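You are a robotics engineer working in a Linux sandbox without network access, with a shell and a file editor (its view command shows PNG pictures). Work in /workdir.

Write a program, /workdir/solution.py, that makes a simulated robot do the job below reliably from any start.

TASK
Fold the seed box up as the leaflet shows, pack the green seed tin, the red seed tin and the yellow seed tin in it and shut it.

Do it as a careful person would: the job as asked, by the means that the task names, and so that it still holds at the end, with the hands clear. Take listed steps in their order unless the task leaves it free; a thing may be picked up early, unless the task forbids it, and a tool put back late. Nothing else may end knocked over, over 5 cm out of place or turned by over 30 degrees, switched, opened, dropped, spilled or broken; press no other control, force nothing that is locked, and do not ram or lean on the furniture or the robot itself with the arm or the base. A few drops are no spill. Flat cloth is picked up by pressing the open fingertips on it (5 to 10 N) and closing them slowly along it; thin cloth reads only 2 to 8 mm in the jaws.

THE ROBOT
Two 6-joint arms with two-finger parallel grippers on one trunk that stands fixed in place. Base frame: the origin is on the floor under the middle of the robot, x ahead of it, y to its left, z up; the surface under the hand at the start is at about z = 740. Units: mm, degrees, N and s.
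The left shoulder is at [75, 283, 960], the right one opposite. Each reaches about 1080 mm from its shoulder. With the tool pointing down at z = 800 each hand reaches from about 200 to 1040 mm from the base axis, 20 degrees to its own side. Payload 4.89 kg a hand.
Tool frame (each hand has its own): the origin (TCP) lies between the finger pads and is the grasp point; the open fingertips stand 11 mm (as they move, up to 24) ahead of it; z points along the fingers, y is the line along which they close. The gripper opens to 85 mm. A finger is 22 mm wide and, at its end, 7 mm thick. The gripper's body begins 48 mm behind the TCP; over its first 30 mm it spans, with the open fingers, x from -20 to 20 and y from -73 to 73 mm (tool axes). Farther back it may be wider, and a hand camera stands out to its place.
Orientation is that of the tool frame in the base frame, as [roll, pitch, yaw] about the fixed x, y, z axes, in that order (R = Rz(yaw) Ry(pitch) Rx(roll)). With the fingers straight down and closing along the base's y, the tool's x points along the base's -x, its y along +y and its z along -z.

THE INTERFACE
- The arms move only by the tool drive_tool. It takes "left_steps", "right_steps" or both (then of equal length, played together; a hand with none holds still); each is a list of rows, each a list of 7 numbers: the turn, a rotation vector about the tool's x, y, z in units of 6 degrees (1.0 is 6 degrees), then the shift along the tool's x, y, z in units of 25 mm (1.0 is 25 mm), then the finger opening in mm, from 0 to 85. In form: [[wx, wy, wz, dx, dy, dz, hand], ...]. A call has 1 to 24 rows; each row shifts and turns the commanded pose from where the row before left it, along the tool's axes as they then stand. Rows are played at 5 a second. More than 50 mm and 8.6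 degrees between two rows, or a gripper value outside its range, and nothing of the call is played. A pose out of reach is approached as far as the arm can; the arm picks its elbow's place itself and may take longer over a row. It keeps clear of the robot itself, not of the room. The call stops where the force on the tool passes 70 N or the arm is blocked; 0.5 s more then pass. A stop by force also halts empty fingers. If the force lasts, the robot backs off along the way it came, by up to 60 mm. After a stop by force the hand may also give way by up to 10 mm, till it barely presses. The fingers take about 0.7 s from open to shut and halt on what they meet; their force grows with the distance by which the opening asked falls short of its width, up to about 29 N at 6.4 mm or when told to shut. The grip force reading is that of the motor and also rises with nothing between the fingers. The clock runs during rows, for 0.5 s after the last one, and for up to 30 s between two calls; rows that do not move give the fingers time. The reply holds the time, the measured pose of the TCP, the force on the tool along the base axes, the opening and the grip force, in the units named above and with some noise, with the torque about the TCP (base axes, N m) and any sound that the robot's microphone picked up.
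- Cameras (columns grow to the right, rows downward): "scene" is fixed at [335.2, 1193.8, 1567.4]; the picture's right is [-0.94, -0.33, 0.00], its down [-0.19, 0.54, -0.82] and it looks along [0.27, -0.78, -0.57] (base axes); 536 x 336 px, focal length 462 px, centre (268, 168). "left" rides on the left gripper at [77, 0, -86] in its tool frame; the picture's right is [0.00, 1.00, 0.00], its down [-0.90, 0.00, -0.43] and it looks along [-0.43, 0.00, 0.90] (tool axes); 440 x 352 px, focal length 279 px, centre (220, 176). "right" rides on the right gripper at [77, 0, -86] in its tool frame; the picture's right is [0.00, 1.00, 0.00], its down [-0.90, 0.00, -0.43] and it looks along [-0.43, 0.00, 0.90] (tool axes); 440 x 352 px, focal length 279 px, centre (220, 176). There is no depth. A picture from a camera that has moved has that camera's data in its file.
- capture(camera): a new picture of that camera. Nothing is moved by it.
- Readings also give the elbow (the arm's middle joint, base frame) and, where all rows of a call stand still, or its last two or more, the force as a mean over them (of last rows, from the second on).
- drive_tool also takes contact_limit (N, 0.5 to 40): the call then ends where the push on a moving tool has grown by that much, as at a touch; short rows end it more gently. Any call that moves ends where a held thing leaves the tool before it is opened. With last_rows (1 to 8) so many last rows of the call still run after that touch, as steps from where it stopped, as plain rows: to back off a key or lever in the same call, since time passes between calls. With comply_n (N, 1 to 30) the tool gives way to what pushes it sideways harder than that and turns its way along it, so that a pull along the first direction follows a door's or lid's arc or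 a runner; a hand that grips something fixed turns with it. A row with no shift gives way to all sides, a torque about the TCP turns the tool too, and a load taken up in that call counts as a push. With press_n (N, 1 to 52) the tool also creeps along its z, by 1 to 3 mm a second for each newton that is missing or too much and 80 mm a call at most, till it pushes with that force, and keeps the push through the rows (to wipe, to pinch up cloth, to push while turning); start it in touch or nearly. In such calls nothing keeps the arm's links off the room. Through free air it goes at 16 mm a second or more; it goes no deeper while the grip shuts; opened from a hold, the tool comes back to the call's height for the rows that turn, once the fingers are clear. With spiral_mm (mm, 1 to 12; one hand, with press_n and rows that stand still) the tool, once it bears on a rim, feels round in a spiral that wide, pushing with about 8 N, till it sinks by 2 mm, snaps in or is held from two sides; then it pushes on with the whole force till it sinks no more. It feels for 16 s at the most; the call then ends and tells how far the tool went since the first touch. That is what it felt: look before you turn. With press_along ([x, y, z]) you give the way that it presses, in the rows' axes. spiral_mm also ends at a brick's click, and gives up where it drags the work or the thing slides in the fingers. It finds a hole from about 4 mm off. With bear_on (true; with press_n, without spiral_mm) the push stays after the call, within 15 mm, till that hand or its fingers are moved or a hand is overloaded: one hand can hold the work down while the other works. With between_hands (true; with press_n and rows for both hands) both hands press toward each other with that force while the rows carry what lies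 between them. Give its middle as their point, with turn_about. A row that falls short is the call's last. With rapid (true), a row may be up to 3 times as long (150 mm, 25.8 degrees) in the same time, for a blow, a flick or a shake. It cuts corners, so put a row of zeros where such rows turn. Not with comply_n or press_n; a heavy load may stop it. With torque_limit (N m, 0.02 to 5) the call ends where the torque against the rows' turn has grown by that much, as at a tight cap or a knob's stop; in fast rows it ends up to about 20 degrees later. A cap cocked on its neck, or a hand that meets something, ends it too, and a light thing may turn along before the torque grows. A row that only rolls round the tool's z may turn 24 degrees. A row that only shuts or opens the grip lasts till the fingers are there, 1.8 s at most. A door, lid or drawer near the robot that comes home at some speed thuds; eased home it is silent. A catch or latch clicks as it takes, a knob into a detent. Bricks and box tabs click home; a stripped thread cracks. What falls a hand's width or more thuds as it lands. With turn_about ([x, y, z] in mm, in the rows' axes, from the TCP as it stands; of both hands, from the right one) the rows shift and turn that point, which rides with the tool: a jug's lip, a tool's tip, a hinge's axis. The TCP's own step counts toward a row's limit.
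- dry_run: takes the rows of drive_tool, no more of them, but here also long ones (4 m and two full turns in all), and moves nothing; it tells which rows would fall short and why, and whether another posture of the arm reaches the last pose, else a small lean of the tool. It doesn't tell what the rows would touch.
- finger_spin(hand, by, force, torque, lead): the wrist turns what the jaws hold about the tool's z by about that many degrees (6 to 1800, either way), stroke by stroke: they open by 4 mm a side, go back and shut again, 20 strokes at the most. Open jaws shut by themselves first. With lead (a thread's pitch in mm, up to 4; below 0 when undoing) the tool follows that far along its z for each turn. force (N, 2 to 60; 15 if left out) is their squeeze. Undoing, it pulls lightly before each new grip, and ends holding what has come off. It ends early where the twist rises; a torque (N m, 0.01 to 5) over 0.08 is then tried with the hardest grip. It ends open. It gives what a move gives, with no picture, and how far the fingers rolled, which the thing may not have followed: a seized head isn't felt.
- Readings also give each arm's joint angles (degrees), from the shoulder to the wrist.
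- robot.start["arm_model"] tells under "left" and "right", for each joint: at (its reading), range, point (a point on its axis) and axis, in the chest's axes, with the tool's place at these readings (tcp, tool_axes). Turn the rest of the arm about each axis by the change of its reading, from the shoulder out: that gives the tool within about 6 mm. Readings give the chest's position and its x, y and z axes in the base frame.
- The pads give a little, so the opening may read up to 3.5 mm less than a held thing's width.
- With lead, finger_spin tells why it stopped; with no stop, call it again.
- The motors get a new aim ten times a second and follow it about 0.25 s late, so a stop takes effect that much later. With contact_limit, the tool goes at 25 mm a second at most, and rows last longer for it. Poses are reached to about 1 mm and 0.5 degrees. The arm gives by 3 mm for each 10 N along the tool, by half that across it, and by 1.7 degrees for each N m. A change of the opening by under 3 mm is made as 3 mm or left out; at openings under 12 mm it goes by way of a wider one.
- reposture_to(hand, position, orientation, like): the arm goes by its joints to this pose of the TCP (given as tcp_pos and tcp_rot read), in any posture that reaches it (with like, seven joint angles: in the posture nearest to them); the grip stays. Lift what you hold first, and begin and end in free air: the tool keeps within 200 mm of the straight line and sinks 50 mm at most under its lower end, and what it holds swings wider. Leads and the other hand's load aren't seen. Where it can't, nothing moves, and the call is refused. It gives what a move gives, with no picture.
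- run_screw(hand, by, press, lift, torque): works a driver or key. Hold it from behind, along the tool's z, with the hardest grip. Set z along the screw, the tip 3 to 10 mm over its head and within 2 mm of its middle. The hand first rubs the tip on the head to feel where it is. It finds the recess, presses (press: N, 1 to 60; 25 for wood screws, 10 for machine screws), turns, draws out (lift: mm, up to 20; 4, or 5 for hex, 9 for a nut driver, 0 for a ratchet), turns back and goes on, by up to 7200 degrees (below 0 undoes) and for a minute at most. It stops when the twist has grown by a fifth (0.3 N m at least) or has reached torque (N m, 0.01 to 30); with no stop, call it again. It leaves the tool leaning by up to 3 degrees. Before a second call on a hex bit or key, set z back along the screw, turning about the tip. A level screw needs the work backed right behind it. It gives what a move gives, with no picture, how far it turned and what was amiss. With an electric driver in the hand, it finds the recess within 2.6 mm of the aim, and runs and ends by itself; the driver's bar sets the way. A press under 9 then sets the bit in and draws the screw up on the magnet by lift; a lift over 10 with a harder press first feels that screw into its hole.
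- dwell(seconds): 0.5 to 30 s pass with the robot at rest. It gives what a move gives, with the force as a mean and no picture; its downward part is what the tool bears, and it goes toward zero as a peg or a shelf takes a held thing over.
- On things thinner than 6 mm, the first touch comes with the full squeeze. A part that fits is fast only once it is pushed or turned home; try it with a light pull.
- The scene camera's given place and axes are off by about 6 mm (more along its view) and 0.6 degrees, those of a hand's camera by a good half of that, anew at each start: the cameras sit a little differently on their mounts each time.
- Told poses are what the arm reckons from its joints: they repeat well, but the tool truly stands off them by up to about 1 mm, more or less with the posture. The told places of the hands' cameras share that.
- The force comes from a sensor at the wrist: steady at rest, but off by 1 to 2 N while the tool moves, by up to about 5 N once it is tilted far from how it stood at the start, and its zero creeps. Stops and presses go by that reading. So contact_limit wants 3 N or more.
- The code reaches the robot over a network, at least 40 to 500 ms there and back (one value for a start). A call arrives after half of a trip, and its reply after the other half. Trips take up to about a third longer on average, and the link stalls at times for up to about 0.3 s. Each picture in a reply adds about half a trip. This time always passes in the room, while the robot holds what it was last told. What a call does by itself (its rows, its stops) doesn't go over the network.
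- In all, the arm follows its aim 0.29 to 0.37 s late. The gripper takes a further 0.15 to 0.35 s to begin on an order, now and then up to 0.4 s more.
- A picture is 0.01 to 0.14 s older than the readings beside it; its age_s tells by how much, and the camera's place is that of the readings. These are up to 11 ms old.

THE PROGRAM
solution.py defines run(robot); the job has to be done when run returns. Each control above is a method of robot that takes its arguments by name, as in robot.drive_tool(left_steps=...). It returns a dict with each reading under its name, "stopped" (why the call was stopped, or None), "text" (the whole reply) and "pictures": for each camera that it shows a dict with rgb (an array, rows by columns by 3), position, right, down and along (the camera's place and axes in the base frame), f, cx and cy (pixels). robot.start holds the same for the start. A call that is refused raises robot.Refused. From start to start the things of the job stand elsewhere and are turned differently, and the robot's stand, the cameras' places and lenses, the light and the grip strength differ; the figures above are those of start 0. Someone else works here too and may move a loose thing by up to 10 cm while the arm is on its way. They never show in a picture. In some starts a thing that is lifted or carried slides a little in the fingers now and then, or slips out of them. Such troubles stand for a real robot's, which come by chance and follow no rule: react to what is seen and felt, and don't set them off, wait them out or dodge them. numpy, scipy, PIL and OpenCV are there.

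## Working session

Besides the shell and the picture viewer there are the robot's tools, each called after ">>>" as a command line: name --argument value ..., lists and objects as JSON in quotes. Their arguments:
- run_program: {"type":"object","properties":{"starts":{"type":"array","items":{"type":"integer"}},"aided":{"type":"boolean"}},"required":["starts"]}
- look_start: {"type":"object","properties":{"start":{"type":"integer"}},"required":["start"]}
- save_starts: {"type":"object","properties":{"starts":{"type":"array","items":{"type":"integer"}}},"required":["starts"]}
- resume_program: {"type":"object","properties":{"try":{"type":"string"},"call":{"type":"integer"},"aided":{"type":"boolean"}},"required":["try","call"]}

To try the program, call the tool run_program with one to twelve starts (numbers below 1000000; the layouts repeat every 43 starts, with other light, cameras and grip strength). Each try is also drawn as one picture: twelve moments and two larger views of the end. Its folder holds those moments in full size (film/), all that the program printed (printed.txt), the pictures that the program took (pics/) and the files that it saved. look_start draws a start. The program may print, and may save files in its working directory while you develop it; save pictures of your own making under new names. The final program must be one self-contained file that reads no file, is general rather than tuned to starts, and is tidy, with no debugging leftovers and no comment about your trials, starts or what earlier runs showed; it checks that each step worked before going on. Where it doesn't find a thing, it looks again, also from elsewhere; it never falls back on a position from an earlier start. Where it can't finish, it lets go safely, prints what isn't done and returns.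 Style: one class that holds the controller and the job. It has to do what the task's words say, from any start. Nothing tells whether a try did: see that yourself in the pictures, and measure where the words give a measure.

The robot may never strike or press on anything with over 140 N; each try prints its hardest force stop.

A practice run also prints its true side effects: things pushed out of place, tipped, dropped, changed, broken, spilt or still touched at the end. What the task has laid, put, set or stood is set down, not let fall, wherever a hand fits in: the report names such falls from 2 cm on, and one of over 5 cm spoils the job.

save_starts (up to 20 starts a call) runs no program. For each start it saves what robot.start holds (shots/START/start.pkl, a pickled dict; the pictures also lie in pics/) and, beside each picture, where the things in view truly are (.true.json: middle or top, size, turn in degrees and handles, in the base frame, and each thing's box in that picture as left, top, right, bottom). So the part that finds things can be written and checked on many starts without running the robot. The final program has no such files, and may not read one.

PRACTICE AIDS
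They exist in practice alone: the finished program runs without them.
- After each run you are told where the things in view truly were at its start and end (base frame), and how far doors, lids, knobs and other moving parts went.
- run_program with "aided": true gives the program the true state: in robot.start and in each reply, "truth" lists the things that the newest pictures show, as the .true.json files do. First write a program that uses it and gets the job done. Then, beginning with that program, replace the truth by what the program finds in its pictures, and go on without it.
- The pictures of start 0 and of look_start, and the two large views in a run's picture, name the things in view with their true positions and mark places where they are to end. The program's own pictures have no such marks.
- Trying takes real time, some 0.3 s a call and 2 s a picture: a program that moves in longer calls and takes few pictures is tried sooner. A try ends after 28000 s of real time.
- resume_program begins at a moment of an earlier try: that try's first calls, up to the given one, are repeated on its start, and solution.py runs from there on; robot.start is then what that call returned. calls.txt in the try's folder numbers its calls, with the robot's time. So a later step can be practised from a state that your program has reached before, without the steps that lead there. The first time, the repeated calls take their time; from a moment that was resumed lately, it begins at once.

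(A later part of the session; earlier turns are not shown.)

```bash
cd /workdir; cat src/c_vision.py; cat tools/build.sh; ls tools exp; cat tools/ed.py
```

```text
    # ---------------------------------------------------------------- pictures

    def snap(self, hand):
        """A hand camera's picture as colours relative to the bench, with the robot masked out."""
        picture = self.call("capture", camera=hand)["pictures"][hand]
        logs = np.log(cv2.GaussianBlur(picture["rgb"].astype(np.float32), (0, 0), 0.8) + 4)
        red, green, blue = logs.transpose(2, 0, 1)
        view = SimpleNamespace(
            hand=hand, origin=picture["position"] - self.height_errors[hand] * Z, f=picture["f"],
            axes=np.column_stack([picture[k] for k in ("right", "down", "along")]),
            centre=vec(picture["cx"], picture["cy"]) - 0.5,
            warm=red - blue, tint=green - (red + blue) / 2, light=logs.mean(axis=2))
        covered = np.zeros(red.shape, np.uint8)
        for name in HANDS:
            balls = self.robot_balls(name, with_arm=name != hand)
            pixels, depths = self.project(view, balls[:, :3])
            for pixel, depth, radius in zip(pixels, depths, balls[:, 3]):
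                if depth > radius + 10:
                    size = view.f * (radius + (2 if name == hand else 6)) / np.sqrt(depth ** 2 - radius ** 2)
                    cv2.circle(covered, tuple(int(c) for c in pixel), int(size) + 1, 1, -1)
        dark = view.light < np.percentile(view.light, 80) - 1.1
        view.clear = (covered == 0) & (cv2.dilate(dark.astype(np.uint8), np.ones((3, 3))) == 0)
        if hand not in self.bench_colour:
            self.bench_colour[hand] = self.palest_colour(view)
        view.warm -= self.bench_colour[hand][0]
        view.tint -= self.bench_colour[hand][1]
        view.clear_card = view.clear & (abs(view.tint - 0.15 * np.maximum(view.warm, 0)) < 0.12)
        return view

    @staticmethod
    def palest_colour(view):
        """The bench's colour: the strongest of the colours that are cooler than card and straw."""
        warm, tint = view.warm[view.clear], view.tint[view.clear]
        levels = np.percentile(warm, 8) + np.arange(-0.02, 0.15, 0.01)
        level = max(levels, key=lambda x: np.count_nonzero(abs(warm - x) < 0.03))
        near = abs(warm - level) < 0.05
        return float(np.median(warm[near])), float(np.median(tint[near]))

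    def camera(self, view, mount=None):
        mount = self.mounts[view.hand] if mount is None else mount
        return view.origin + view.axes @ mount[:3], view.axes @ about(mount[3:], 1)

    def project(self, view, points, mount=None):
        origin, axes = self.camera(view, mount)
        local = (points - origin) @ axes
        return view.centre + view.f * local[..., :2] / np.maximum(local[..., 2:], 1), local[..., 2]

    def unproject(self, view, pixels, height):
        origin, axes = self.camera(view)
        rays = np.concatenate([(pixels - view.centre) / view.f, np.ones_like(pixels[..., :1])], -1) @ axes.T
        return origin + rays * (self.bench + height - origin[2]) / np.minimum(rays[..., 2:], -0.05)

    @staticmethod
    def sample(picture, pixels):
        pixels = pixels.astype(np.float32)
        return cv2.remap(picture.astype(np.float32, copy=False), pixels[..., 0], pixels[..., 1], cv2.INTER_LINEAR)

    @staticmethod
    def cardness(view):
        """1 where the picture shows card, -1 where it shows the bench, 0 where it doesn't tell."""
        return np.clip(3 * (2 * view.warm / CARD_WARMTH - 1), -1, 1) * view.clear_card

    def plan_view(self, view, picture, corner, shape, cell):
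        """A picture laid flat on the bench: rows run along the base's x, columns along its y."""
        rows, columns = np.indices(shape)
        points = np.dstack([corner[0] + cell * rows, corner[1] + cell * columns, np.full(shape, self.bench)])
        return self.sample(picture, self.project(view, points)[0])

    def on_bench(self, points, margin):
        return (points[..., 0] > self.bench_front + margin) & (points[..., 1] > self.bench_end + margin)

    def find_bench(self, views):
        """Finds the bench's front edge and its right-hand end, where its grey gives way to the ground."""
        corner, shape, cell = (330, -760), (300, 680), 2
        plans = [self.plan_view(v, -self.cardness(v), corner, shape, cell) for v in views]
        grey = np.clip(sum(plans), -1, 1).astype(np.float32)
        rise = cv2.blur(grey, (1, 7))
        rise = np.minimum(rise[8:], -rise[:-8]).clip(0).sum(axis=1)
        front = int(np.argmax(rise)) + 4
        behind = cv2.blur(grey[front + 5:front + 130, :300], (7, 1))
        ends = np.minimum(behind[:, 8:], -behind[:, :-8]).clip(0).sum(axis=0)
        if rise.max() < 60 or ends.max() < 30:
            return False
        self.bench_front = corner[0] + cell * front
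        self.bench_end = corner[1] + cell * (int(np.argmax(ends)) + 4)
        return True

    # ---------------------------------------------------------------- finding the box

    def place_panels(self, box, folds):
        """Each panel's turn and shift from its flat outline into the base frame."""
        placed = {"floor": (about(Z, box[2]), vec(box[0], box[1], self.bench))}
        for name, (parent, crease, outward, _) in PANELS.items():
            if parent:
                turn, shift = placed[parent]
                pivot = vec(*crease, CARD / 2)
                fold = about((outward[1], -outward[0], 0), folds[name])
                placed[name] = (turn @ fold, turn @ (pivot - fold @ pivot) + shift)
        return placed

    def silhouette(self, placed, to_pixels, shape):
        mask = np.zeros(shape, np.uint8)
        for name, (turn, shift) in placed.items():
            corners = np.array([(u, v, z) for u, v in PANELS[name][3] for z in (0, CARD)]) @ turn.T + shift
            hull = cv2.convexHull(np.round(to_pixels(corners).clip(-9000, 9000) * 8).astype(np.int32))
            cv2.fillConvexPoly(mask, hull, 1, shift=3)
        return mask

    def seen_outline(self, view, placed, mount=None, zoom=1):
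        shape = zoom * np.array(view.warm.shape)
        return self.silhouette(placed, lambda points: zoom * self.project(view, points, mount)[0], shape)

    def search_box(self, views, turns, reach):
        """Coarse pose of the box: its outline is slid and turned over the pictures laid flat."""
        cell, half = 4, 105
        span = half + int(reach / cell)
        corner = self.box[:2] - cell * span
        rows, columns = np.indices((2 * span + 1,) * 2)
        inside = self.on_bench(np.dstack([corner[0] + cell * rows, corner[1] + cell * columns]), 4)
        plans = [self.plan_view(v, self.cardness(v), corner, inside.shape, cell) * inside for v in views]
        best = (-np.inf, self.box)
        for turn in turns:
            placed = self.place_panels(self.box + turn * Z, self.folds)
            score = 0
            for view, plan in zip(views, plans):
                def flat(points):
                    cast = self.unproject(view, self.project(view, points)[0], 0)
                    cast = np.where(points[:, 2:] < self.bench + 2 * CARD, points, cast)
                    return ((cast[:, :2] - self.box[:2]) / cell + half)[:, ::-1]
                mask = self.silhouette(placed, flat, (2 * half + 1,) * 2)
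                pattern = 2.0 * mask - cv2.dilate(mask, np.ones((13, 13)))
                score = score + cv2.matchTemplate(plan, pattern.astype(np.float32), cv2.TM_CCORR)
            if score.max() > best[0]:
                spot = np.unravel_index(score.argmax(), score.shape)
                best = (score.max(), vec(*(corner + cell * (np.array(spot) + half)), self.box[2] + turn))
        return best[1]

    def trace_edges(self, view, placed, reach, mount=None):
        """Looks across the model's outline, up to reach pixels, for the step from card to bench."""
        mask = self.seen_outline(view, placed, mount, zoom=4)
        names, spots, pixels, normals = [], [], [], []
        for name, (turn, shift) in placed.items():
            outline = np.array([(u, v, 0) for u, v in PANELS[name][3]], float)
            for start, end in zip(outline, np.roll(outline, -1, axis=0)):
                count = int(np.linalg.norm(end - start) / 5)
                if count < 3:
                    continue
                line = np.linspace(start, end, count + 1)[1:-1]
                faces = np.stack([line, line + CARD * Z])
                seen = self.project(view, faces @ turn.T + shift, mount)[0]
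                run = seen[0, -1] - seen[0, 0]
                if np.linalg.norm(run) < count - 2:
                    continue
                for normal in (unit((run[1], -run[0])), unit((-run[1], run[0]))):
                    outer = int((seen[1] - seen[0]).mean(axis=0) @ normal > 0)
                    names += [name] * len(line)
                    spots.append(faces[outer])
                    pixels.append(seen[outer])
                    normals.append(np.tile(normal, (len(line), 1)))
        names, spots, pixels, normals = np.array(names), np.vstack(spots), np.vstack(pixels), np.vstack(normals)
        probes = pixels[:, None] + normals[:, None] * vec(-4, 0, 0.6, 2.5, 4, 7)[:, None]
        keep = self.sample(mask, 4 * probes[:, 2:]).max(axis=1) < 0.5
        keep &= self.sample(view.clear_card, probes).min(axis=1) > 0.99
        keep &= self.on_bench(self.unproject(view, probes[:, -1], 0), 4)
        if not keep.any():
            return None
        names, spots, pixels, normals = names[keep], spots[keep], pixels[keep], normals[keep]
        offsets = np.arange(-reach - 4, reach + 4.1, 0.5)
        rays = pixels[:, None] + normals[:, None] * offsets[:, None]
        warm = self.sample(view.warm, rays)
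        blocked = 1 - self.sample(view.clear_card, rays)
        level = cv2.blur(warm, (5, 1))
        inner, outer = level[:, 2:-14], level[:, 14:-2]
        slope = warm[:, 6:-10] - warm[:, 10:-6]
        valid = (inner - outer > 0.12) & (outer < 0.7 * CARD_WARMTH) & (cv2.blur(blocked, (17, 1))[:, 8:-8] < 0.01)
        score = np.where(valid, slope * (1 - 0.3 * abs(offsets[8:-8]) / reach), 0)
        peak = score.argmax(axis=1)[:, None]
        window = peak + 8 + np.arange(-4, 5)
        weight = np.take_along_axis(-np.gradient(warm, axis=1), window, axis=1).clip(1e-4) ** 2
        offset = (weight * offsets[window]).sum(axis=1) / weight.sum(axis=1) + EDGE_BLEED
        found = score.max(axis=1) > 0.04
        return SimpleNamespace(view=view, tried=len(found), names=names[found], spots=spots[found],
                               normals=normals[found], pixels=(pixels + normals * offset[:, None])[found])

    def fit_box(self, views, box, hinges=None, mounts=(), reaches=(12, 6, 3), traces=None):
        """Fits the box's pose, hinges (name: how far it may be off) and cameras' mounts to the outline seen.

        The outline is traced anew for each reach; traces that are given serve for the first."""
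        hinges = hinges or {}
        first = np.concatenate([box, [self.folds[h] for h in hinges]] + [np.zeros(6)] * len(mounts))
        spread = np.concatenate([[20, 20, 6] if mounts else [1.5, 1.5, 0.6], list(hinges.values())]
                                + [[5] * 3 + [0.5] * 3] * len(mounts))

        def unpack(x):
            folds = {**self.folds, **dict(zip(hinges, x[3:]))}
            return folds, {**self.mounts, **dict(zip(mounts, x[3 + len(hinges):].reshape(-1, 6)))}

        def misses(x, traces):
            folds, cameras = unpack(x)
            placed = self.place_panels(x[:3], folds)
            result = []
            for trace in traces:
                points = np.empty_like(trace.spots)
                for name, (turn, shift) in placed.items():
                    part = trace.names == name
                    points[part] = trace.spots[part] @ turn.T + shift
                pixels = self.project(trace.view, points, cameras[trace.view.hand])[0]
                result.append(((pixels - trace.pixels) * trace.normals).sum(axis=1))
            return np.concatenate(result + [(x - first) / spread])

        x = first
        for index, reach in enumerate(reaches):
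            folds, cameras = unpack(x)
            if index or not traces:
                placed = self.place_panels(x[:3], folds)
                traces = [t for t in (self.trace_edges(v, placed, reach, cameras[v.hand]) for v in views) if t]
            x = least_squares(misses, x, args=(traces,), loss="cauchy", f_scale=reach / 4,
                              x_scale=spread, max_nfev=20).x
        matched = int(np.count_nonzero(abs(misses(x, traces)[:-len(x)]) < 1.5))
        share = matched / max(1, sum(t.tried for t in traces))
        folds, cameras = unpack(x)
        return SimpleNamespace(box=x[:3], folds=folds, mounts=cameras, traces=traces, matched=matched, share=share,
                               good=matched >= 35 and share > 0.6)

    def agreement(self, view, box, folds):
        """How many more pixels of card than of bench, or of the rough ground beyond it, the box would cover."""
        rows, columns = np.indices(view.warm.shape)
        ground = self.unproject(view, np.dstack([columns, rows]).astype(float), 0)
        variance = cv2.blur(view.light ** 2, (5, 5)) - cv2.blur(view.light, (5, 5)) ** 2
        smoothness = np.clip(2 - np.sqrt(cv2.erode(variance, np.ones((5, 5))).clip(0)) / 0.012, -1, 1)
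        evidence = self.cardness(view) * self.on_bench(ground, 4)
        evidence += 0.5 * np.minimum(smoothness, self.cardness(view)) * ~self.on_bench(ground, -8) * view.clear
        return (evidence * self.seen_outline(view, self.place_panels(box, folds))).sum()

    def likeliest(self, view, options):
        """The folds among options that explain the picture best; on a tie, the earliest."""
        if len(options) == 1:
            return options[0]
        scores = np.array([self.agreement(view, self.box, {**self.folds, **option}) for option in options])
        return options[int(np.argmax(scores > scores.max() - 120))]

    # ---------------------------------------------------------------- finding the tins

    def find_tin(self, view, colour):
        """Middle and turn of the tin of that colour; whole tells that all of its top was seen."""
        warm, tint = view.warm, view.tint
        paint = {"green": (tint > 0.2) & (warm < 0.15),
                 "red": (tint < -0.15) & (warm > 0.3),
                 "yellow": (tint > 0.19) & (warm > 0.6) & (view.light > np.median(view.light) - 0.45)}[colour]
        paint &= view.light > np.percentile(view.light, 80) - 1.5
        paint = cv2.morphologyEx(paint.astype(np.uint8), cv2.MORPH_OPEN, np.ones((3, 3)))
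        count, labels = cv2.connectedComponents(cv2.dilate(paint, np.ones((7, 7))))
        best = None
        for label in range(1, count):
            pixels = np.argwhere((labels == label) & (paint > 0))[:, ::-1].astype(np.float32)
            if len(pixels) < 40:
                continue
            hull = cv2.convexHull(pixels)[:, 0].astype(float)
            flat = self.unproject(view, hull, TIN[2] - 2)[:, :2].astype(np.float32)
            middle, sides, turn = cv2.minAreaRect(flat)
            length, width = max(sides), min(sides)
            error = abs(length - TIN[0]) + abs(width - TIN[1])
            if not self.on_bench(np.array(middle), 0) or length > 115 or width > 80 or length < 35:
                continue
            if best is None or error < best.error:
                best = SimpleNamespace(colour=colour, at=np.array(middle), error=error, size=(length, width),
                                       turn=wrap(turn + 90 * (sides[1] > sides[0]), 180),
                                       whole=abs(length - TIN[0]) < 7 and abs(width - TIN[1]) < 8)
        return best
#!/bin/bash
# build.sh [dev]  -> solution.py
cd /workdir
{ cat src/a_head.py; echo; cat src/b_ctrl.py | sed '1{/^$/d}'; } > /dev/null
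cat src/a_head.py src/b_ctrl.py <(echo) src/c_vision.py src/d_job.py > tmp/final.py
cp tmp/final.py solution.py
if [ "$1" = dev ]; then
cat >> solution.py <<EOT


def run(robot):
    import sys
    sys.path.insert(0, "/workdir/tools")
    import hook
    hook.run(SeedBoxJob, robot, globals(), ${2:-})
EOT
fi
python3 -c "import ast;ast.parse(open('/workdir/solution.py').read())"
exp:
e1.py
e10.py
e11.py
e12.py
e13.py
e14.py
e15.py
e16.py
e17.py
e2.py
e3.py
e4.py
e5.py
e6.py
e7.py
e8.py
e9.py
s1.py

tools:
__pycache__
boxm.py
build.sh
col.py
comp.py
dev.py
ed.py
geo.py
hook.py
last.sh
mock.py
model.py
mont.py
off.py
ortho.py
prims.py
reach.py
recal.py
vt1.py
def sub(path,*pairs):
    s=open(path).read()
    for a,b in pairs:
        assert s.count(a)==1,(path,a,s.count(a))
        s=s.replace(a,b)
    open(path,'w').write(s)
def between(path,a,b,new):
    s=open(path).read(); i=s.index(a); k=s.index(b,i); open(path,'w').write(s[:i]+new+s[k:])
A,B,C,D=('/workdir/src/'+x+'.py' for x in('a_head','b_ctrl','c_vision','d_job'))
```

```bash
cd /workdir; cat tools/hook.py; ls runs/032_start18 | head -50; awk '/^## .* raise_front/,0' runs/032_start18/log.txt | cut -c1-220 | head -120
```

```text
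"""dev logging around the job class"""
import glob, inspect, os, pickle, time, traceback, copy
import numpy as np
from boxm import true_frame
np.set_printoptions(precision=1, suppress=True, linewidth=200)
SKIP = {'call', 'drive', 'go', '<genexpr>', 'wrapper', 'run', 'repeat', '<module>', 'snap', '<listcomp>', '<lambda>'}
AB = lambda n: ''.join(w[0] for w in n.split()).upper()
def f(a): return '(' + ','.join(f'{x:.0f}' if abs(x) > 99 else f'{x:.1f}' for x in a) + ')'
def run(Job, robot, G, stop=None, script=None):
    LOG = open('log.txt', 'w', buffering=1); t0 = time.time()
    def log(*a): print(*a, file=LOG)
    class Dev(Job):
        truth = {}; ttins = []; n = 0; last_ang = {}; done = []
        def take(s, r):
            t = r.get('truth')
            if t:
                t = t['things'] if isinstance(t, dict) else t
                s.truth = {x['name'].replace('seed box ', ''): x for x in t}
                s.ttins = [x for x in t if x['name'] == 'seed tin']
        def where(s):
            st = [x for x in inspect.stack(0) if x.filename.endswith('solution.py') and x.function not in SKIP]
            return '<'.join(x.function for x in st[:2])
        def tb(s):
            try: return np.array(true_frame(s.truth))
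            except Exception: return None
        def angs(s):
            cur = {AB(n): x['now'] for n, x in s.truth.items() if 'now' in x}
            ch = {k: v for k, v in cur.items() if abs(v - s.last_ang.get(k, 0)) > 1.5}
            s.last_ang = {**s.last_ang, **ch}
            out = ' '.join(f'{k}={v:.0f}' for k, v in sorted(ch.items()))
            tb = s.tb()
            if tb is not None and (getattr(s, 'last_tb', None) is None or np.abs((tb - s.last_tb) * (1, 1, 3)).max() > 1):
                s.last_tb = tb; out += f' BOX({tb[0]:.1f},{tb[1]:.1f},{tb[2]:.1f})'
            b = s.truth.get('seed box')
            if b and b.get('tilt', 0) > 1: out += f" tilt{b['tilt']}"
            return out
        def call(s, control, **a):
            r = Job.call(s, control, **a); s.n += 1; s.take(r)
            out = f"{s.n} {s.now['clock']:.0f} {s.where()}"
            if control == 'capture': out += ' CAP ' + a['camera']
            else:
                opt = ''.join(f' {k[:5]}={a[k]}' for k in ('press_n', 'contact_limit') if k in a)
                out += opt
                for h in ('left', 'right'):
                    F = np.array(s.now[h + '_contact_force'])
                    if h + '_steps' in a:
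                        e = s.measured(h)[0] - s.aims[h][0]
                        tip = s.fingertip(h) if s.box is not None else s.measured(h)[0]
                        out += f" |{h[0]}{len(a[h + '_steps'])} {f(tip)} w{s.opening(h):.1f}"
                        if np.abs(e).max() > 1.5: out += f' e{f(e)}'
                        if np.abs(F).max() > 3: out += f' F{f(F)}'
                    elif np.abs(F).max() > 5: out += f' |{h[0]} F{f(F)}'
                extra = [l[:110] for l in r['text'].split('\n') if l and not l.startswith(('clock', 'left_', 'right_', 'chest', 'stops so', 'left joints', 'right joints'))]
                if extra or r['stopped']: out += f" >> {r['stopped']!r:.40} {extra}"
            log(out, s.angs())
            return r
        def snap(s, hand):
            v = Job.snap(s, hand); v.n = s.n
            pickle.dump(dict(state=s.state(), truth=s.truth, ttins=s.ttins, hand=hand, where=s.where()), open(f'v{s.n:03d}.pkl', 'wb'))
            return v
        def fit_box(s, views, box, hinges=None, mounts=(), **k):
            fit = Job.fit_box(s, views, box, hinges, mounts, **k); tb = s.tb()
            if 'reaches' in k and not mounts: return fit
            same = np.abs(fit.box - getattr(s, 'last_fit', 0)).max() < 1 and s.n == getattr(s, 'last_n', 0); s.last_fit, s.last_n = fit.box, s.n
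            if not same: log(f"      fit {f(fit.box)} m{fit.matched} s{fit.share:.2f}" + (f' err{f(fit.box - tb)}' if tb is not None else '')
                + ''.join(f' {AB(h)}={fit.folds[h]:.0f}' for h in hinges or ()) + ''.join(f' {h}{np.round(fit.mounts[h], 2).tolist()}' for h in mounts))
            return fit
        def likeliest(s, view, options):
            o = Job.likeliest(s, view, options)
            if len(options) > 1 and options.index(o): log('      likeliest', options.index(o), list(o.values()))
            return o
        def find_tin(s, view, colour, *a, **k):
            t = Job.find_tin(s, view, colour, *a, **k)
            if t and (t.whole or 'look_at_tin' in s.where() or 'pack_next' in s.where()) and (s.n < 4 or 'tin' in s.where() or 'pack' in s.where()) and not s.where().startswith('note_tins<look_at'):
                near = min(s.ttins, key=lambda x: np.linalg.norm(np.array(x['centre'][:2]) - t.at), default=None)
                log(f"      tin {colour} {f(t.at)} {t.turn:.0f} {f(t.size)} {'whole' if t.whole else 'part'}" + (f" err{f(t.at - near['centre'][:2])} {(t.turn - near['yaw'] + 90) % 180 - 90:.0f}" if near else ''))
            return t
        def state(s):
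            return copy.deepcopy({k: v for k, v in s.__dict__.items() if k not in ('robot',) and not callable(v)} | {'now': {k: v for k, v in s.now.items() if k != 'pictures'}})
        def repeat(s, what, action, *a, **k):
            def wrapper(*a):
                s.mark(action.__name__ + ''.join('_' + str(x) for x in a))
                try: ok = action(*a)
                except Job.Blocked as e: print(f"{s.n} blocked {action.__name__}{a} {str(e)[:60]}"); raise
                log(f'   == {action.__name__}{a} -> {ok}')
                if not ok and action.__name__ != 'pack_next': print(f"{s.n} retry {action.__name__}{a}")
                return ok
            return Job.repeat(s, what, wrapper, *a, **k)
        def mark(s, name):
            pickle.dump(dict(s.state(), mark=name), open(f's{s.n:03d}_{name}.pkl', 'wb'))
            log(f'## {s.n} {name} real {time.time() - t0:.0f}s')
    job = Dev(robot); job.take(robot.start)
    resumed = None
    if robot.start['clock'] > 0:
        best = []
        for p in glob.glob('/workdir/runs/*/s[0-9]*.pkl'):
            st = pickle.load(open(p, 'rb'))
            if abs(st['now']['clock'] - robot.start['clock']) < 0.35 and all(np.allclose(st['now'][h + '_tcp_pos'], robot.start[h + '_tcp_pos'], atol=0.6) for h in ('left', 'right')):
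                best.append((p.split('/')[-2], -os.path.getmtime(p), p, st))
        _, _, p, st = sorted(best, key=lambda x: (-int(x[0][:3]), -x[1]))[0]
        resumed = st.pop('mark'); job.__dict__.update(st); job.take(robot.start); print('resumed', p)
    names = [s for s in G.get('DEV_STEPS', ('survey', 'set_out', 'fold_sides', 'fold_ears', 'fold_front', 'fold_lid_flaps', 'fold_back_wall', 'pack', 'shut'))]
    if script:
        exec(open(script).read(), dict(G, job=job, log=log, f=f))
        return
    for name in names:
        def step(name=name, real=getattr(job, name)):
            if name in job.done: return
            job.mark(name); real(); job.done = job.done + [name]
            print(f"{name} ok: call {job.n}, {job.now['clock']:.0f}s, real {time.time() - t0:.0f}s")
            if name == stop: raise SystemExit
        setattr(job, name, step)
    try: job.run()
    except SystemExit: pass
    except Exception: print(traceback.format_exc()[-1200:])
    if job.truth: print(' '.join(f"{AB(n)}={x['now']:.0f}" for n, x in sorted(job.truth.items()) if 'now' in x))
calls.txt
film
film.png
log.txt
pics
printed.txt
s000_survey.pkl
s003_calibrate.pkl
s003_set_out.pkl
s088_fold_side_near.pkl
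s088_fold_sides.pkl
s107_fold_side_far.pkl
s121_fold_back_ear_near.pkl
s121_fold_ears.pkl
s129_fold_back_ear_far.pkl
s137_fold_front_ear_near.pkl
s147_fold_front_ear_far.pkl
s151_fold_front.pkl
s151_raise_front_wall.pkl
s163_roll_inner_wall.pkl
s173_roll_inner_wall.pkl
s185_roll_inner_wall.pkl
s196_roll_inner_wall.pkl
solution.py
v002.pkl
v003.pkl
v005.pkl
v012.pkl
v017.pkl
v019.pkl
v021.pkl
v023.pkl
v025.pkl
v028.pkl
v035.pkl
v040.pkl
v042.pkl
v045.pkl
v047.pkl
v053.pkl
v055.pkl
v057.pkl
v059.pkl
v065.pkl
v067.pkl
v069.pkl
v076.pkl
v081.pkl
v083.pkl
v085.pkl
## 151 raise_front_wall real 546s
152 295 travel<catch_edge |l F(1.1,-1.5,35.3) |r15 (0.3,-221,10.3) w0.0 
153 296 catch_edge<raise_front_wall |l F(0.9,-1.2,35.5) |r2 (0.2,-219,-1.0) w0.0 
154 298 press<catch_edge press=6 |l F(1.0,-1.2,35.2) |r6 (0.1,-209,-1.0) w0.0 e(0.3,9.2,-0.0) F(-0.5,-5.6,0.0) 
155 300 press<catch_edge press=12 |l F(1.2,-0.3,35.4) |r6 (0.2,-209,-0.8) w0.0 F(0.7,-13.0,-0.4) 
156 304 press<raise_front_wall press=12 |l F(1.1,0.7,35.5) |r14 (0.5,-205,21.7) w0.0 F(-0.4,-9.3,0.1) FW=6 IW=6 WT=7
157 307 raise_front_wall<fold_front |l F(1.0,0.8,35.5) |r13 (0.2,-161,48.4) w0.0 FW=12 IW=16 RS=88 WT=53
158 312 raise_front_wall<fold_front |l F(1.5,0.6,34.9) |r24 (-0.4,-64.3,69.4) w0.0 FW=90 LFE=100 LS=80 RFE=100 RS=80 WT=49
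159 313 raise_front_wall<fold_front |l F(1.3,0.9,35.1) |r1 (-0.3,-61.2,67.4) w0.0 F(-0.7,-3.0,3.5) FW=92 LFE=102 RFE=102
160 316 raise_front_wall<fold_front |l F(0.7,1.0,35.5) |r9 (-0.2,-167,53.1) w0.0 e(-0.3,1.8,0.2) FW=45 IW=7 LFE=77 RFE=77 WT=26
161 317 raise_front_wall<fold_front |l F(1.0,0.3,35.5) |r1 (0.3,-192,63.2) w0.0 e(0.1,1.7,0.3)  BOX(763.4,86.6,-0.2)
162 320 travel<look |l F(1.2,0.1,35.5) |r14 (-40.4,-129,226) w85.3 
163 320 look<look_on CAP right 
      tin red (707,-200) -41 (86.8,55.6) whole err(0.1,-1.3) -0
      fit (763,86.7,-0.5) m74 s0.95 err(-0.5,0.1,-0.3) FW=47 WT=8 IW=22 NS=85 NFE=73 NBE=97 FS=81 FFE=78 FBE=99
      fit (763,88.2,-0.5) m74 s0.95 err(-0.5,1.6,-0.3) FW=45 WT=10 IW=22 NS=82 NFE=73 NBE=97 FS=81 FFE=73 FBE=102
   == raise_front_wall() -> True
## 163 roll_inner_wall real 627s
164 323 travel<roll_inner_wall |l F(1.3,-0.3,35.1) |r7 (0.2,-220,62.4) w44.9 
165 328 roll_inner_wall<fold_front |l F(1.3,0.1,35.3) |r20 (0.6,-85.4,70.5) w44.9 FW=91 IW=11 LFE=97 RFE=97 WT=38
166 332 roll_inner_wall<fold_front |l F(2.5,-0.1,34.1) |r13 (0.8,-74.8,37.6) w39.1 e(0.7,1.4,9.6) F(-2.4,0.6,18.5) IW=94 LFE=92 LS=83 RFE=92 RS=83 WT=28
167 334 roll_inner_wall<fold_front |l F(2.6,0.3,33.9) |r8 (1.1,-75.1,19.3) w45.6 e(1.0,2.4,12.8) F(-2.8,1.8,24.0) FW=89 IW=109 LFE=90 LS=85 RFE=90 RS=85 WT=39
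168 337 roll_inner_wall<fold_front |l F(1.3,-0.5,35.5) |r7 (0.3,-89.1,5.4) w9.2 >> 'stopped in row 7 (right hand): the held ['stopped in row 7 (right hand): the held thing left the tool; the commanded pose is now the mea
169 338 roll_inner_wall<fold_front |l F(1.3,-0.9,35.1) |r1 (0.4,-89.1,5.4) w9.2 F(1.8,3.2,0.4) 
170 339 roll_inner_wall<fold_front |l F(1.1,-0.4,35.2) |r3 (0.4,-89.1,5.4) w9.2 
171 341 roll_inner_wall<fold_front |l F(1.6,-0.4,34.8) |r6 (-0.1,-86.3,95.2) w40.1 FW=51 IW=68 LFE=86 RFE=86 WT=32
172 343 travel<look |l F(0.9,-0.2,35.4) |r5 (-40.1,-132,225) w85.3 e(-0.1,-1.6,-0.3) 
173 343 look<look_on CAP right 
      tin red (707,-200) -41 (86.9,55.6) whole err(0.4,-1.3) 0
      likeliest 1 [50, 30, 30]
      fit (762,85.2,-0.3) m93 s0.96 err(-1.3,-1.2,-0.0) FW=50 WT=29 IW=69 NS=86 NFE=73 NBE=97 FS=87 FFE=78 FBE=99
      fit (762,83.2,-0.3) m143 s0.98 err(-1.2,-3.2,-0.0) FW=51 WT=40 IW=59 NS=86 NFE=73 NBE=97 FS=87 FFE=78 FBE=94
   == roll_inner_wall() -> False
## 173 roll_inner_wall real 682s
174 346 travel<roll_inner_wall |l F(1.2,-1.0,35.0) |r7 (-0.1,-220,62.8) w43.9 
175 350 roll_inner_wall<fold_front |l F(1.3,-1.3,35.1) |r20 (-0.3,-85.4,70.3) w43.9 
176 356 roll_inner_wall<fold_front |l F(1.2,-0.4,35.1) |r13 (0.1,-75.2,32.2) w42.5 e(-0.0,1.3,3.8) F(-0.8,-1.6,4.6) >> 'stopped in row 13 (right hand): the hel ['stopped in row 13 (right hand): the held thing left the to
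177 356 roll_inner_wall<fold_front |l F(1.2,-0.5,35.1) |r2 (0.1,-75.1,32.4) w41.5 e(-0.0,1.4,4.1) F(-0.5,-0.4,4.9) >> 'stopped in row 1 (right hand): the held ['stopped in row 1 (right hand): the held thing left the tool
178 358 roll_inner_wall<fold_front |l F(1.3,-0.8,35.1) |r2 (0.0,-75.9,29.3) w42.2 F(0.2,0.7,4.7) 
179 360 roll_inner_wall<fold_front |l F(2.9,-0.3,33.5) |r8 (1.0,-81.0,16.9) w43.2 e(0.8,-3.0,10.7) F(-3.4,-9.8,23.2) FW=56 IW=74 WT=47
180 363 roll_inner_wall<fold_front |l F(1.5,-0.2,34.4) |r7 (1.0,-90.1,12.1) w41.5 e(0.8,-0.0,5.1) F(-0.1,0.1,11.0) FW=47 IW=77 WT=46
181 365 roll_inner_wall<fold_front |l F(1.9,-0.4,34.4) |r7 (0.8,-94.7,11.2) w41.5 e(0.6,0.3,4.2) F(-0.9,0.8,10.3) FW=42 IW=81 WT=43
182 366 roll_inner_wall<fold_front |l F(1.9,0.1,34.2) |r3 (1.1,-91.9,11.6) w40.8 e(0.9,-3.3,4.7) F(0.1,-9.7,11.0) FW=45 LFE=97 RFE=97
183 368 roll_inner_wall<fold_front |l F(1.4,-0.4,35.0) |r6 (0.0,-87.4,94.3) w40.8 FW=48 IW=68 LFE=87 RFE=87 WT=32
184 370 travel<look |l F(1.1,-0.2,35.1) |r5 (-40.6,-131,223) w85.3 e(-0.6,-0.5,-1.7) 
185 370 look<look_on CAP right 
      tin red (707,-200) -41 (86.8,55.5) whole err(0.2,-1.2) -0
      fit (762,85.0,-0.3) m143 s0.96 err(-1.2,-1.4,-0.1) FW=48 WT=29 IW=69 NS=87 NFE=73 NBE=97 FS=90 FFE=78 FBE=98
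   == roll_inner_wall() -> False
## 185 roll_inner_wall real 746s
186 373 travel<roll_inner_wall |l F(1.3,0.0,35.0) |r7 (0.2,-220,62.6) w44.5 
187 378 roll_inner_wall<fold_front |l F(1.3,-0.8,35.2) |r20 (-0.3,-85.3,70.1) w44.5 
188 382 roll_inner_wall<fold_front |l F(1.5,-0.4,35.0) |r13 (0.5,-76.7,30.9) w42.5 e(0.4,-0.3,2.5) F(0.9,-2.2,5.0) FW=62 IW=81 LFE=95 WT=40
189 384 roll_inner_wall<fold_front |l F(1.2,0.7,35.3) |r8 (1.1,-78.0,20.6) w40.8 e(0.8,-0.1,14.8) F(-0.3,-1.7,4.8) >> 'stopped in row 7 (right hand): the held ['stopped in row 7 (right hand): the held thing left the tool
190 385 roll_inner_wall<fold_front |l F(2.9,-0.4,33.5) |r5 (1.3,-78.2,19.2) w40.1 e(1.1,-0.3,13.5) F(-4.5,-6.6,30.7) FW=60 IW=73 WT=47
191 388 roll_inner_wall<fold_front |l F(2.3,-0.3,34.7) |r7 (1.0,-90.4,12.1) w41.1 e(0.9,-0.4,5.1) F(-2.2,-4.4,14.9) FW=46 IW=76
192 390 roll_inner_wall<fold_front |l F(1.8,-0.1,34.8) |r7 (1.2,-93.5,11.5) w41.1 e(1.1,1.3,4.5) F(0.3,0.5,11.5) FW=42 IW=80 WT=44
193 391 roll_inner_wall<fold_front |l F(2.5,0.0,34.2) |r3 (1.2,-91.5,11.7) w40.8 e(1.1,-3.2,4.8) F(-3.2,-11.6,15.1) FW=44 LFE=97 RFE=97
194 393 roll_inner_wall<fold_front |l F(1.6,-0.1,34.7) |r6 (0.5,-85.3,93.2) w41.5 e(0.5,0.5,-2.0) FW=48 IW=68 LFE=87 RFE=88 WT=32
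195 394 travel<look |l F(0.9,0.1,35.7) |r5 (-39.2,-131,222) w85.3 e(0.8,-0.7,-2.7) 
196 394 look<look_on CAP right 
      tin red (707,-200) -41 (86.7,55.7) whole err(0.3,-1.4) -0
      fit (762,85.2,-0.4) m141 s0.84 err(-1.1,-1.4,-0.2) FW=47 WT=199 IW=27 NS=87 NFE=73 NBE=97 FS=90 FFE=78 FBE=97
   == roll_inner_wall() -> False
## 196 roll_inner_wall real 798s
197 397 travel<roll_inner_wall |l F(1.5,-0.4,35.1) |r7 (-0.7,-220,62.3) w44.5 
198 402 roll_inner_wall<fold_front |l F(1.2,-0.8,35.0) |r20 (0.0,-85.3,70.7) w44.5 
199 406 roll_inner_wall<fold_front |l F(1.5,0.1,34.7) |r13 (0.4,-75.8,31.7) w39.1 e(0.4,0.5,3.7) F(1.0,-0.3,5.2) FW=62 IW=82 LFE=93 WT=39
200 407 roll_inner_wall<fold_front |l F(1.6,-0.2,35.0) |r8 (0.3,-75.9,28.9) w41.1 e(0.3,-0.0,23.0) F(0.7,1.6,4.0) >> 'stopped in row 2 (right hand): the held ['stopped in row 2 (right hand): the held thing left the tool;
201 410 roll_inner_wall<fold_front |l F(3.1,-0.1,33.5) |r8 (1.1,-78.4,18.6) w40.8 e(0.8,-0.4,12.8) F(-5.8,-3.4,26.7) IW=77 WT=44
202 412 roll_inner_wall<fold_front |l F(2.0,0.0,34.6) |r7 (0.9,-89.8,12.4) w42.5 e(0.7,0.3,5.2) F(0.3,1.0,13.1) FW=48 IW=79
203 414 roll_inner_wall<fold_front |l F(1.9,-0.2,34.6) |r7 (0.9,-95.2,11.2) w42.5 e(0.8,-0.1,4.0) F(-0.6,1.5,10.0) FW=42 IW=81
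204 415 roll_inner_wall<fold_front |l F(2.2,0.1,34.5) |r3 (1.0,-91.9,11.5) w40.8 e(0.8,-3.4,4.6) F(0.3,-8.1,11.7) FW=45 LFE=96 RFE=95
205 417 roll_inner_wall<fold_front |l F(1.4,0.2,35.0) |r6 (-0.4,-86.9,93.4) w41.1 e(-0.4,-0.9,-1.8) FW=48 IW=68 LFE=87 RFE=88 WT=32
206 419 travel<look |l F(1.0,0.5,35.2) |r5 (-40.3,-131,224) w85.3 
207 419 look<look_on CAP right 
      tin red (707,-200) -41 (86.8,55.7) whole err(0.2,-1.1) -0
      fit (762,85.2,-0.4) m145 s0.85 err(-0.8,-1.4,-0.2) FW=46 WT=198 IW=29 NS=86 NFE=73 NBE=97 FS=91 FFE=78 FBE=97
   == roll_inner_wall() -> False
208 421 release<let_go |l5 (1.2,38.1,18.2) w0.0 
209 423 let_go |l3 (1.2,37.9,17.9) w9.9 
210 424 let_go |l2 (1.3,67.9,80.6) w9.9 
211 426 let_go |r3 (-40.7,-131,223) w85.3 
212 427 let_go |r2 (-41.3,-132,293) w85.3 
```

```bash
cd /workdir; awk '/^## .* raise_front/,/^## .* fold_lid_flaps/' runs/031_start10/log.txt | cut -c1-200 | sed 's/|l F([^)]*) //' | grep -v "tin \|fit "; cat exp/e9.py; cat runs/032_start18/printed.txt
```

```text
## 146 raise_front_wall real 453s
147 296 travel<catch_edge |r15 (0.7,-221,9.7) w0.0 
148 297 catch_edge<raise_front_wall |r2 (-0.3,-218,-1.0) w0.0 
149 299 press<catch_edge press=12 |r8 (-0.5,-207,-1.0) w0.0 e(-0.6,3.7,-0.0) F(-1.4,-11.9,2.4) 
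150 303 press<raise_front_wall press=12 |r14 (-0.3,-204,20.6) w0.0 F(-0.8,-9.3,0.4) FW=6 IW=6 WT=6
151 306 raise_front_wall<fold_front |r14 (-0.9,-161,48.6) w0.0 F(-1.6,-3.1,1.0) FW=13 IW=19 WT=47 BOX(617.1,231.3,0.4)
152 312 raise_front_wall<fold_front |r24 (-0.6,-64.4,69.9) w0.0 e(-0.9,1.1,1.6) F(0.4,-1.6,4.1) FW=90 IW=16 LFE=108 LS=71 RFE=108 RS=70
153 313 raise_front_wall<fold_front |r1 (-0.7,-59.7,67.7) w0.0 e(-0.9,1.7,1.4) F(0.5,0.0,4.7) FW=93 LFE=114 RFE=114
154 316 raise_front_wall<fold_front |r9 (-1.2,-168,52.8) w0.0 FW=45 IW=7 LFE=70 RFE=70 WT=25
155 316 raise_front_wall<fold_front |r1 (-0.5,-193,62.5) w0.0 
156 320 travel<look |r14 (-41.7,-129,225) w85.1 e(-1.8,0.7,-0.2) 
157 320 look<look_on CAP right 
      likeliest 3 [60]
      likeliest 3 [60]
   == raise_front_wall() -> True
## 157 roll_inner_wall real 500s
158 323 travel<roll_inner_wall |r7 (-0.0,-251,64.6) w60.5 
159 329 roll_inner_wall<fold_front |r24 (-0.6,-92.6,69.4) w61.1 FW=94 IW=10 LFE=106 RFE=106 WT=33
160 331 roll_inner_wall<fold_front |r7 (-0.2,-84.1,42.8) w66.6 F(-2.2,-0.5,4.0) FW=70 IW=20 LFE=86 LS=82 RFE=86 RS=82 WT=72
161 334 roll_inner_wall<fold_front |r14 (-0.2,-73.9,28.4) w58.9 e(-0.2,2.9,19.4) F(-2.4,0.1,4.3) >> 'stopped in row 9 (right hand): the held ['stopped in row 9 (right hand): the hel
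162 337 roll_inner_wall<fold_front |r7 (-0.1,-75.7,14.9) w72.0 e(-0.1,1.2,2.5) F(-2.4,2.2,8.9) FW=84 IW=24 LFE=100 LS=84 RFE=100 RS=84
163 339 roll_inner_wall<fold_front |r7 (0.2,-89.2,15.5) w72.3 e(0.2,0.8,1.8) F(-1.5,3.0,6.8) FW=75 IW=22 LFE=88 LS=87 RFE=88 RS=87 WT=79
164 341 roll_inner_wall<fold_front |r7 (0.6,-93.4,16.3) w73.0 e(0.6,1.5,2.3) F(-0.9,4.7,8.0) FW=72 WT=82
165 343 roll_inner_wall<fold_front |r3 (0.3,-89.2,14.3) w72.3 F(-0.3,-0.7,4.9) FW=76 IW=20 LFE=93 RFE=93
166 345 roll_inner_wall<fold_front |r6 (0.6,-87.3,92.9) w40.3 e(0.7,-1.3,-2.2) FW=50 IW=9 LFE=77 LS=77 RFE=76 RS=77 WT=46
167 347 travel<look |r5 (-39.8,-130,224) w85.1 
168 347 look<look_on CAP right 
   == roll_inner_wall() -> False
## 168 roll_inner_wall real 539s
169 350 travel<roll_inner_wall |r7 (0.3,-252,64.9) w60.5 
170 355 roll_inner_wall<fold_front |r24 (0.7,-92.6,69.8) w60.5 FW=85 IW=11 LFE=99 LS=74 RFE=99 RS=74 WT=54
171 358 roll_inner_wall<fold_front |r7 (1.0,-82.5,45.7) w62.4 e(0.9,1.3,4.6) F(-1.2,2.2,9.8) FW=90 IW=21 LFE=111 LS=89 RFE=112 RS=89 WT=75
172 362 roll_inner_wall<fold_front |r14 (0.0,-76.1,6.9) w34.9 e(0.0,0.9,1.9) F(-0.1,1.7,3.1) IW=55 LFE=90 LS=90 RFE=90 WT=98
173 364 roll_inner_wall<fold_front |r7 (-0.1,-87.0,6.0) w9.3 e(-0.1,2.9,1.0) F(-1.9,10.3,2.1) IW=109 WT=71 BOX(616.7,229.5,0.3)
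174 365 roll_inner_wall<fold_front |r3 (-0.1,-87.0,6.0) w9.3 e(-0.1,1.5,1.0) F(-3.1,4.4,4.5) 
175 367 roll_inner_wall<fold_front |r6 (0.6,-87.2,95.0) w40.3 IW=102 WT=77
176 369 travel<look |r5 (-39.2,-130,225) w84.8 
177 369 look<look_on CAP right 
   == roll_inner_wall() -> True
## 177 seat_tabs real 570s
178 371 travel<seat_tabs |r6 (0.4,-87.7,69.9) w0.0 LS=89
179 372 land<seat_tabs conta=6 |r2 (-0.2,-87.0,61.2) w0.0 
180 374 press<bear_down press=28 |r6 (-0.4,-88.2,52.4) w0.0 e(-0.3,-0.7,-6.6) F(0.9,0.7,28.1) >> None ['heard: click, click'] IW=98 WT=81
181 376 release<seat_tabs |r5 (0.5,-87.0,67.1) w0.0 
   == seat_tabs() -> True
## 181 fold_lid_flaps real 580s
import sys; sys.path.insert(0,'/workdir/tools')
from prims import *
def run(robot):
    d=P(robot); W=d.W; d.frame(712,14.5,0)
    d.watch=('LS','RS','LFE','RFE','FW','WT','IW')
    d.resync('right'); d.g['right']=0
    d.path(right=[W([0,-77,21],D,34)]*4,tag='open'); d.resync('right')
    d.path(right=[W([0,-77,5],D,34)]*2,step=4,tag='down')
    d.cap('left')
    for w in (26,20,0,0):
        r=d.path(right=[W([0,-94+max(w,14)/2,5],D,max(w,14))[:2]+(w,)]*5,tag='close')
        print(r['right_grip_force'])
    d.cap('right'); d.cap('left')
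    p,R=d.aim['right']
    d.path(right=[(p,R,40)]*4,tag='open')
    d.path(right=W([0,-88,100],D,40),tag='away')
    d.cap('right')
survey ok: call 3, 2s, real 4s
set_out ok: call 88, 143s, real 177s
fold_sides ok: call 121, 213s, real 337s
fold_ears ok: call 151, 291s, real 546s
173 retry roll_inner_wall()
185 retry roll_inner_wall()
196 retry roll_inner_wall()
207 retry roll_inner_wall()
Stopped: the inner wall doesn't lock. Not done: folding the front wall, folding the lid's wings and flap, raising the back wall, packing the tins, shutting the lid.
BW=0 FW=48 IW=68 LBE=98 LFE=87 LS=90 L=-0 RBE=98 RFE=88 RS=90 WT=32
```

View /workdir/runs/032_start18/film.png

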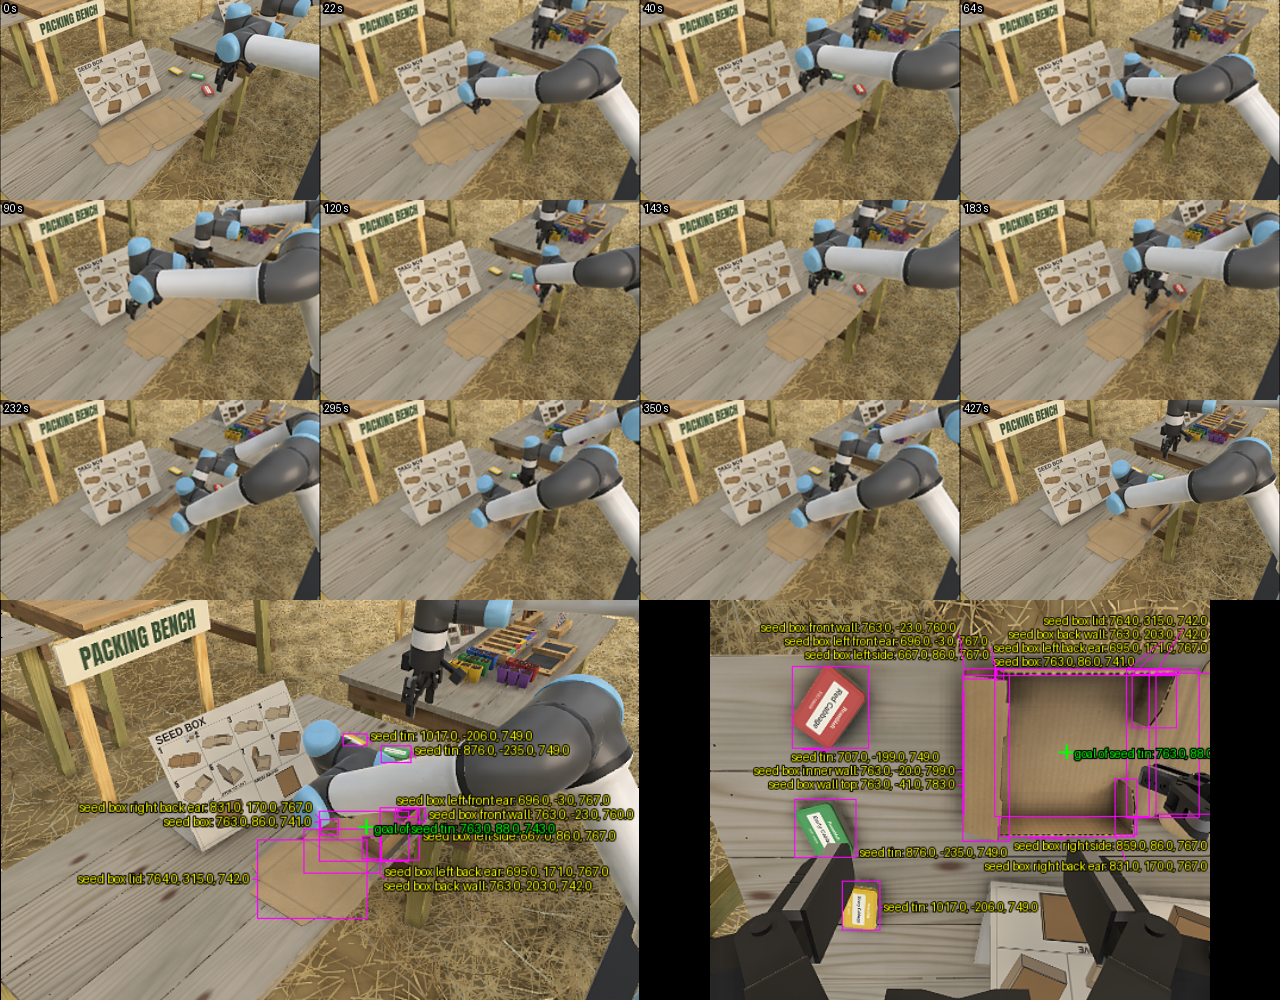

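```bash
cd /workdir; awk '/^## .* fold_side_near/,/^## .* raise_front/' runs/032_start18/log.txt | cut -c1-200 | sed 's/|[lr] F([^)]*) //' | grep -v "tin \|fit \|CAP\|travel<"
```

```text
## 88 fold_side_near real 177s
91 150 land<pin conta=6 |r7 (0.3,-25.2,8.4) w0.0 
92 152 press<bear_down press=42 |r6 (-1.0,-25.8,2.2) w0.0 e(-1.0,-1.2,-4.2) F(-1.6,5.4,42.8) 
95 156 catch_edge<swing |l2 (-166,20.8,1.1) w0.0 
96 158 press<catch_edge press=6 |l6 (-158,20.5,0.5) w0.0 e(8.8,0.2,-0.2) F(-6.2,0.4,1.5) 
97 160 press<catch_edge press=20 |l6 (-156,20.6,0.5) w0.0 F(-18.5,2.2,3.7)  BOX(763.5,85.0,-1.0)
98 163 press<swing press=20 |l13 (-142,20.9,33.6) w0.0 e(-2.5,0.7,0.8) F(-13.9,1.2,5.6) LS=41 BOX(764.6,84.5,-1.3)
99 166 swing<fold_side |l11 (-76.0,20.1,27.5) w0.0 e(-0.6,-0.1,4.0) F(-2.9,1.2,8.5) LBE=-6 LFE=-6 LS=138
100 167 swing<fold_side |l1 (-75.0,20.3,25.5) w0.0 e(-0.3,0.1,5.9) F(-1.5,-0.5,12.2) LBE=-13 LFE=-13 LS=141
101 168 swing<fold_side |l1 (-74.5,20.5,24.2) w0.0 e(0.4,0.4,6.5) F(-1.2,0.6,13.4) LBE=-17 LFE=-17
102 174 press<bear_down press=20 |l24 (-75.3,20.4,12.3) w0.0 e(-0.2,0.3,-3.5) F(2.1,-1.9,18.4) LBE=-73 LFE=-73 LS=159
103 177 fold_side<fold_sides |r F(7.2,3.6,40.2) LFE=-75
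104 179 release<back_off |l4 (-75.0,19.5,28.3) w0.0 LBE=-40 LFE=-40 LS=139
105 180 back_off<fold_side |l5 (-134,20.7,39.4) w0.0 LS=94
   == fold_side('near',) -> True
## 107 fold_side_far real 249s
109 187 catch_edge<swing |l2 (166,19.9,0.6) w0.0 
110 189 press<catch_edge press=6 |l6 (159,20.5,0.2) w0.0 e(-7.5,0.4,-0.5) 
111 191 press<catch_edge press=20 |l6 (156,21.4,2.4) w0.0 e(-3.0,1.2,1.7) F(17.6,0.7,-0.4) RS=3 BOX(762.6,84.5,-0.9)
112 194 press<swing press=20 |l13 (141,21.7,35.4) w0.0 e(1.4,1.3,2.6) F(12.8,2.7,4.2) RS=44
113 197 swing<fold_side |l11 (77.1,20.5,27.6) w0.0 e(1.6,0.2,4.1) F(6.2,-0.9,6.8) RBE=-4 RFE=-4 RS=137
114 198 swing<fold_side |l1 (75.3,20.6,26.0) w0.0 e(1.5,0.6,6.6) F(5.0,1.7,10.9) RBE=-12 RFE=-12 RS=141
115 199 swing<fold_side |l1 (75.3,20.4,24.2) w0.0 e(1.3,0.7,7.2) F(2.8,0.0,13.0) RBE=-17 RFE=-17 RS=143 BOX(761.5,84.3,-0.7)
116 204 press<bear_down press=20 |l24 (71.8,20.1,13.2) w0.0 e(-1.7,0.4,-1.8) F(-0.1,-2.1,20.2) RBE=-76 RFE=-76 RS=160
117 208 fold_side<fold_sides |r F(-0.4,1.3,41.3) 
118 209 release<back_off |l4 (74.4,19.2,28.0) w0.0 RBE=-42 RFE=-42 RS=140
119 211 back_off<fold_side |l5 (134,19.3,39.2) w0.0 RS=95
      likeliest 1 [90]
   == fold_side('far',) -> True
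## 121 fold_ears real 337s
## 121 fold_back_ear_near real 337s
123 220 sweep_ear<fold_back_ear |l15 (-66.0,118,12.1) w0.0 LBE=68 LS=90
125 227 fold_back_ear<fold_ears |l13 (-104,60.1,9.2) w65.3 LBE=148
126 232 fold_back_ear<fold_ears |l18 (-93.7,54.9,9.3) w8.8 LBE=172
127 233 fold_back_ear<fold_ears |l5 (-83.3,75.2,69.9) w40.5 LBE=99 LS=86
   == fold_back_ear('near',) -> True
## 129 fold_back_ear_far real 394s
131 244 sweep_ear<fold_back_ear |l15 (66.4,118,11.7) w0.0 RBE=70 RS=90
133 251 fold_back_ear<fold_ears |l13 (105,58.8,10.0) w65.3 RBE=150
134 255 fold_back_ear<fold_ears |l18 (93.2,54.1,10.5) w9.2 RBE=172
135 257 fold_back_ear<fold_ears |l5 (83.4,74.4,69.8) w40.1 RBE=99 RS=86
   == fold_back_ear('far',) -> True
## 137 fold_front_ear_near real 463s
138 263 release<travel |r6 (-0.5,-23.1,17.9) w0.0 
141 270 land<pin conta=6 |l7 (-0.8,40.2,8.0) w0.0 
142 272 press<bear_down press=35 |l6 (-1.7,40.2,1.8) w0.0 e(-1.5,0.5,-4.4) F(0.1,-3.5,35.6) 
145 280 sweep_ear<fold_front_ear |r15 (-65.7,-117,11.6) w0.0 LFE=68 LS=89
   == fold_front_ear('near',) -> True
## 147 fold_front_ear_far real 519s
149 289 sweep_ear<fold_front_ear |r15 (67.2,-117,11.7) w0.0 RFE=67 RS=90
   == fold_front_ear('far',) -> True
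## 151 fold_front real 546s
## 151 raise_front_wall real 546s
```

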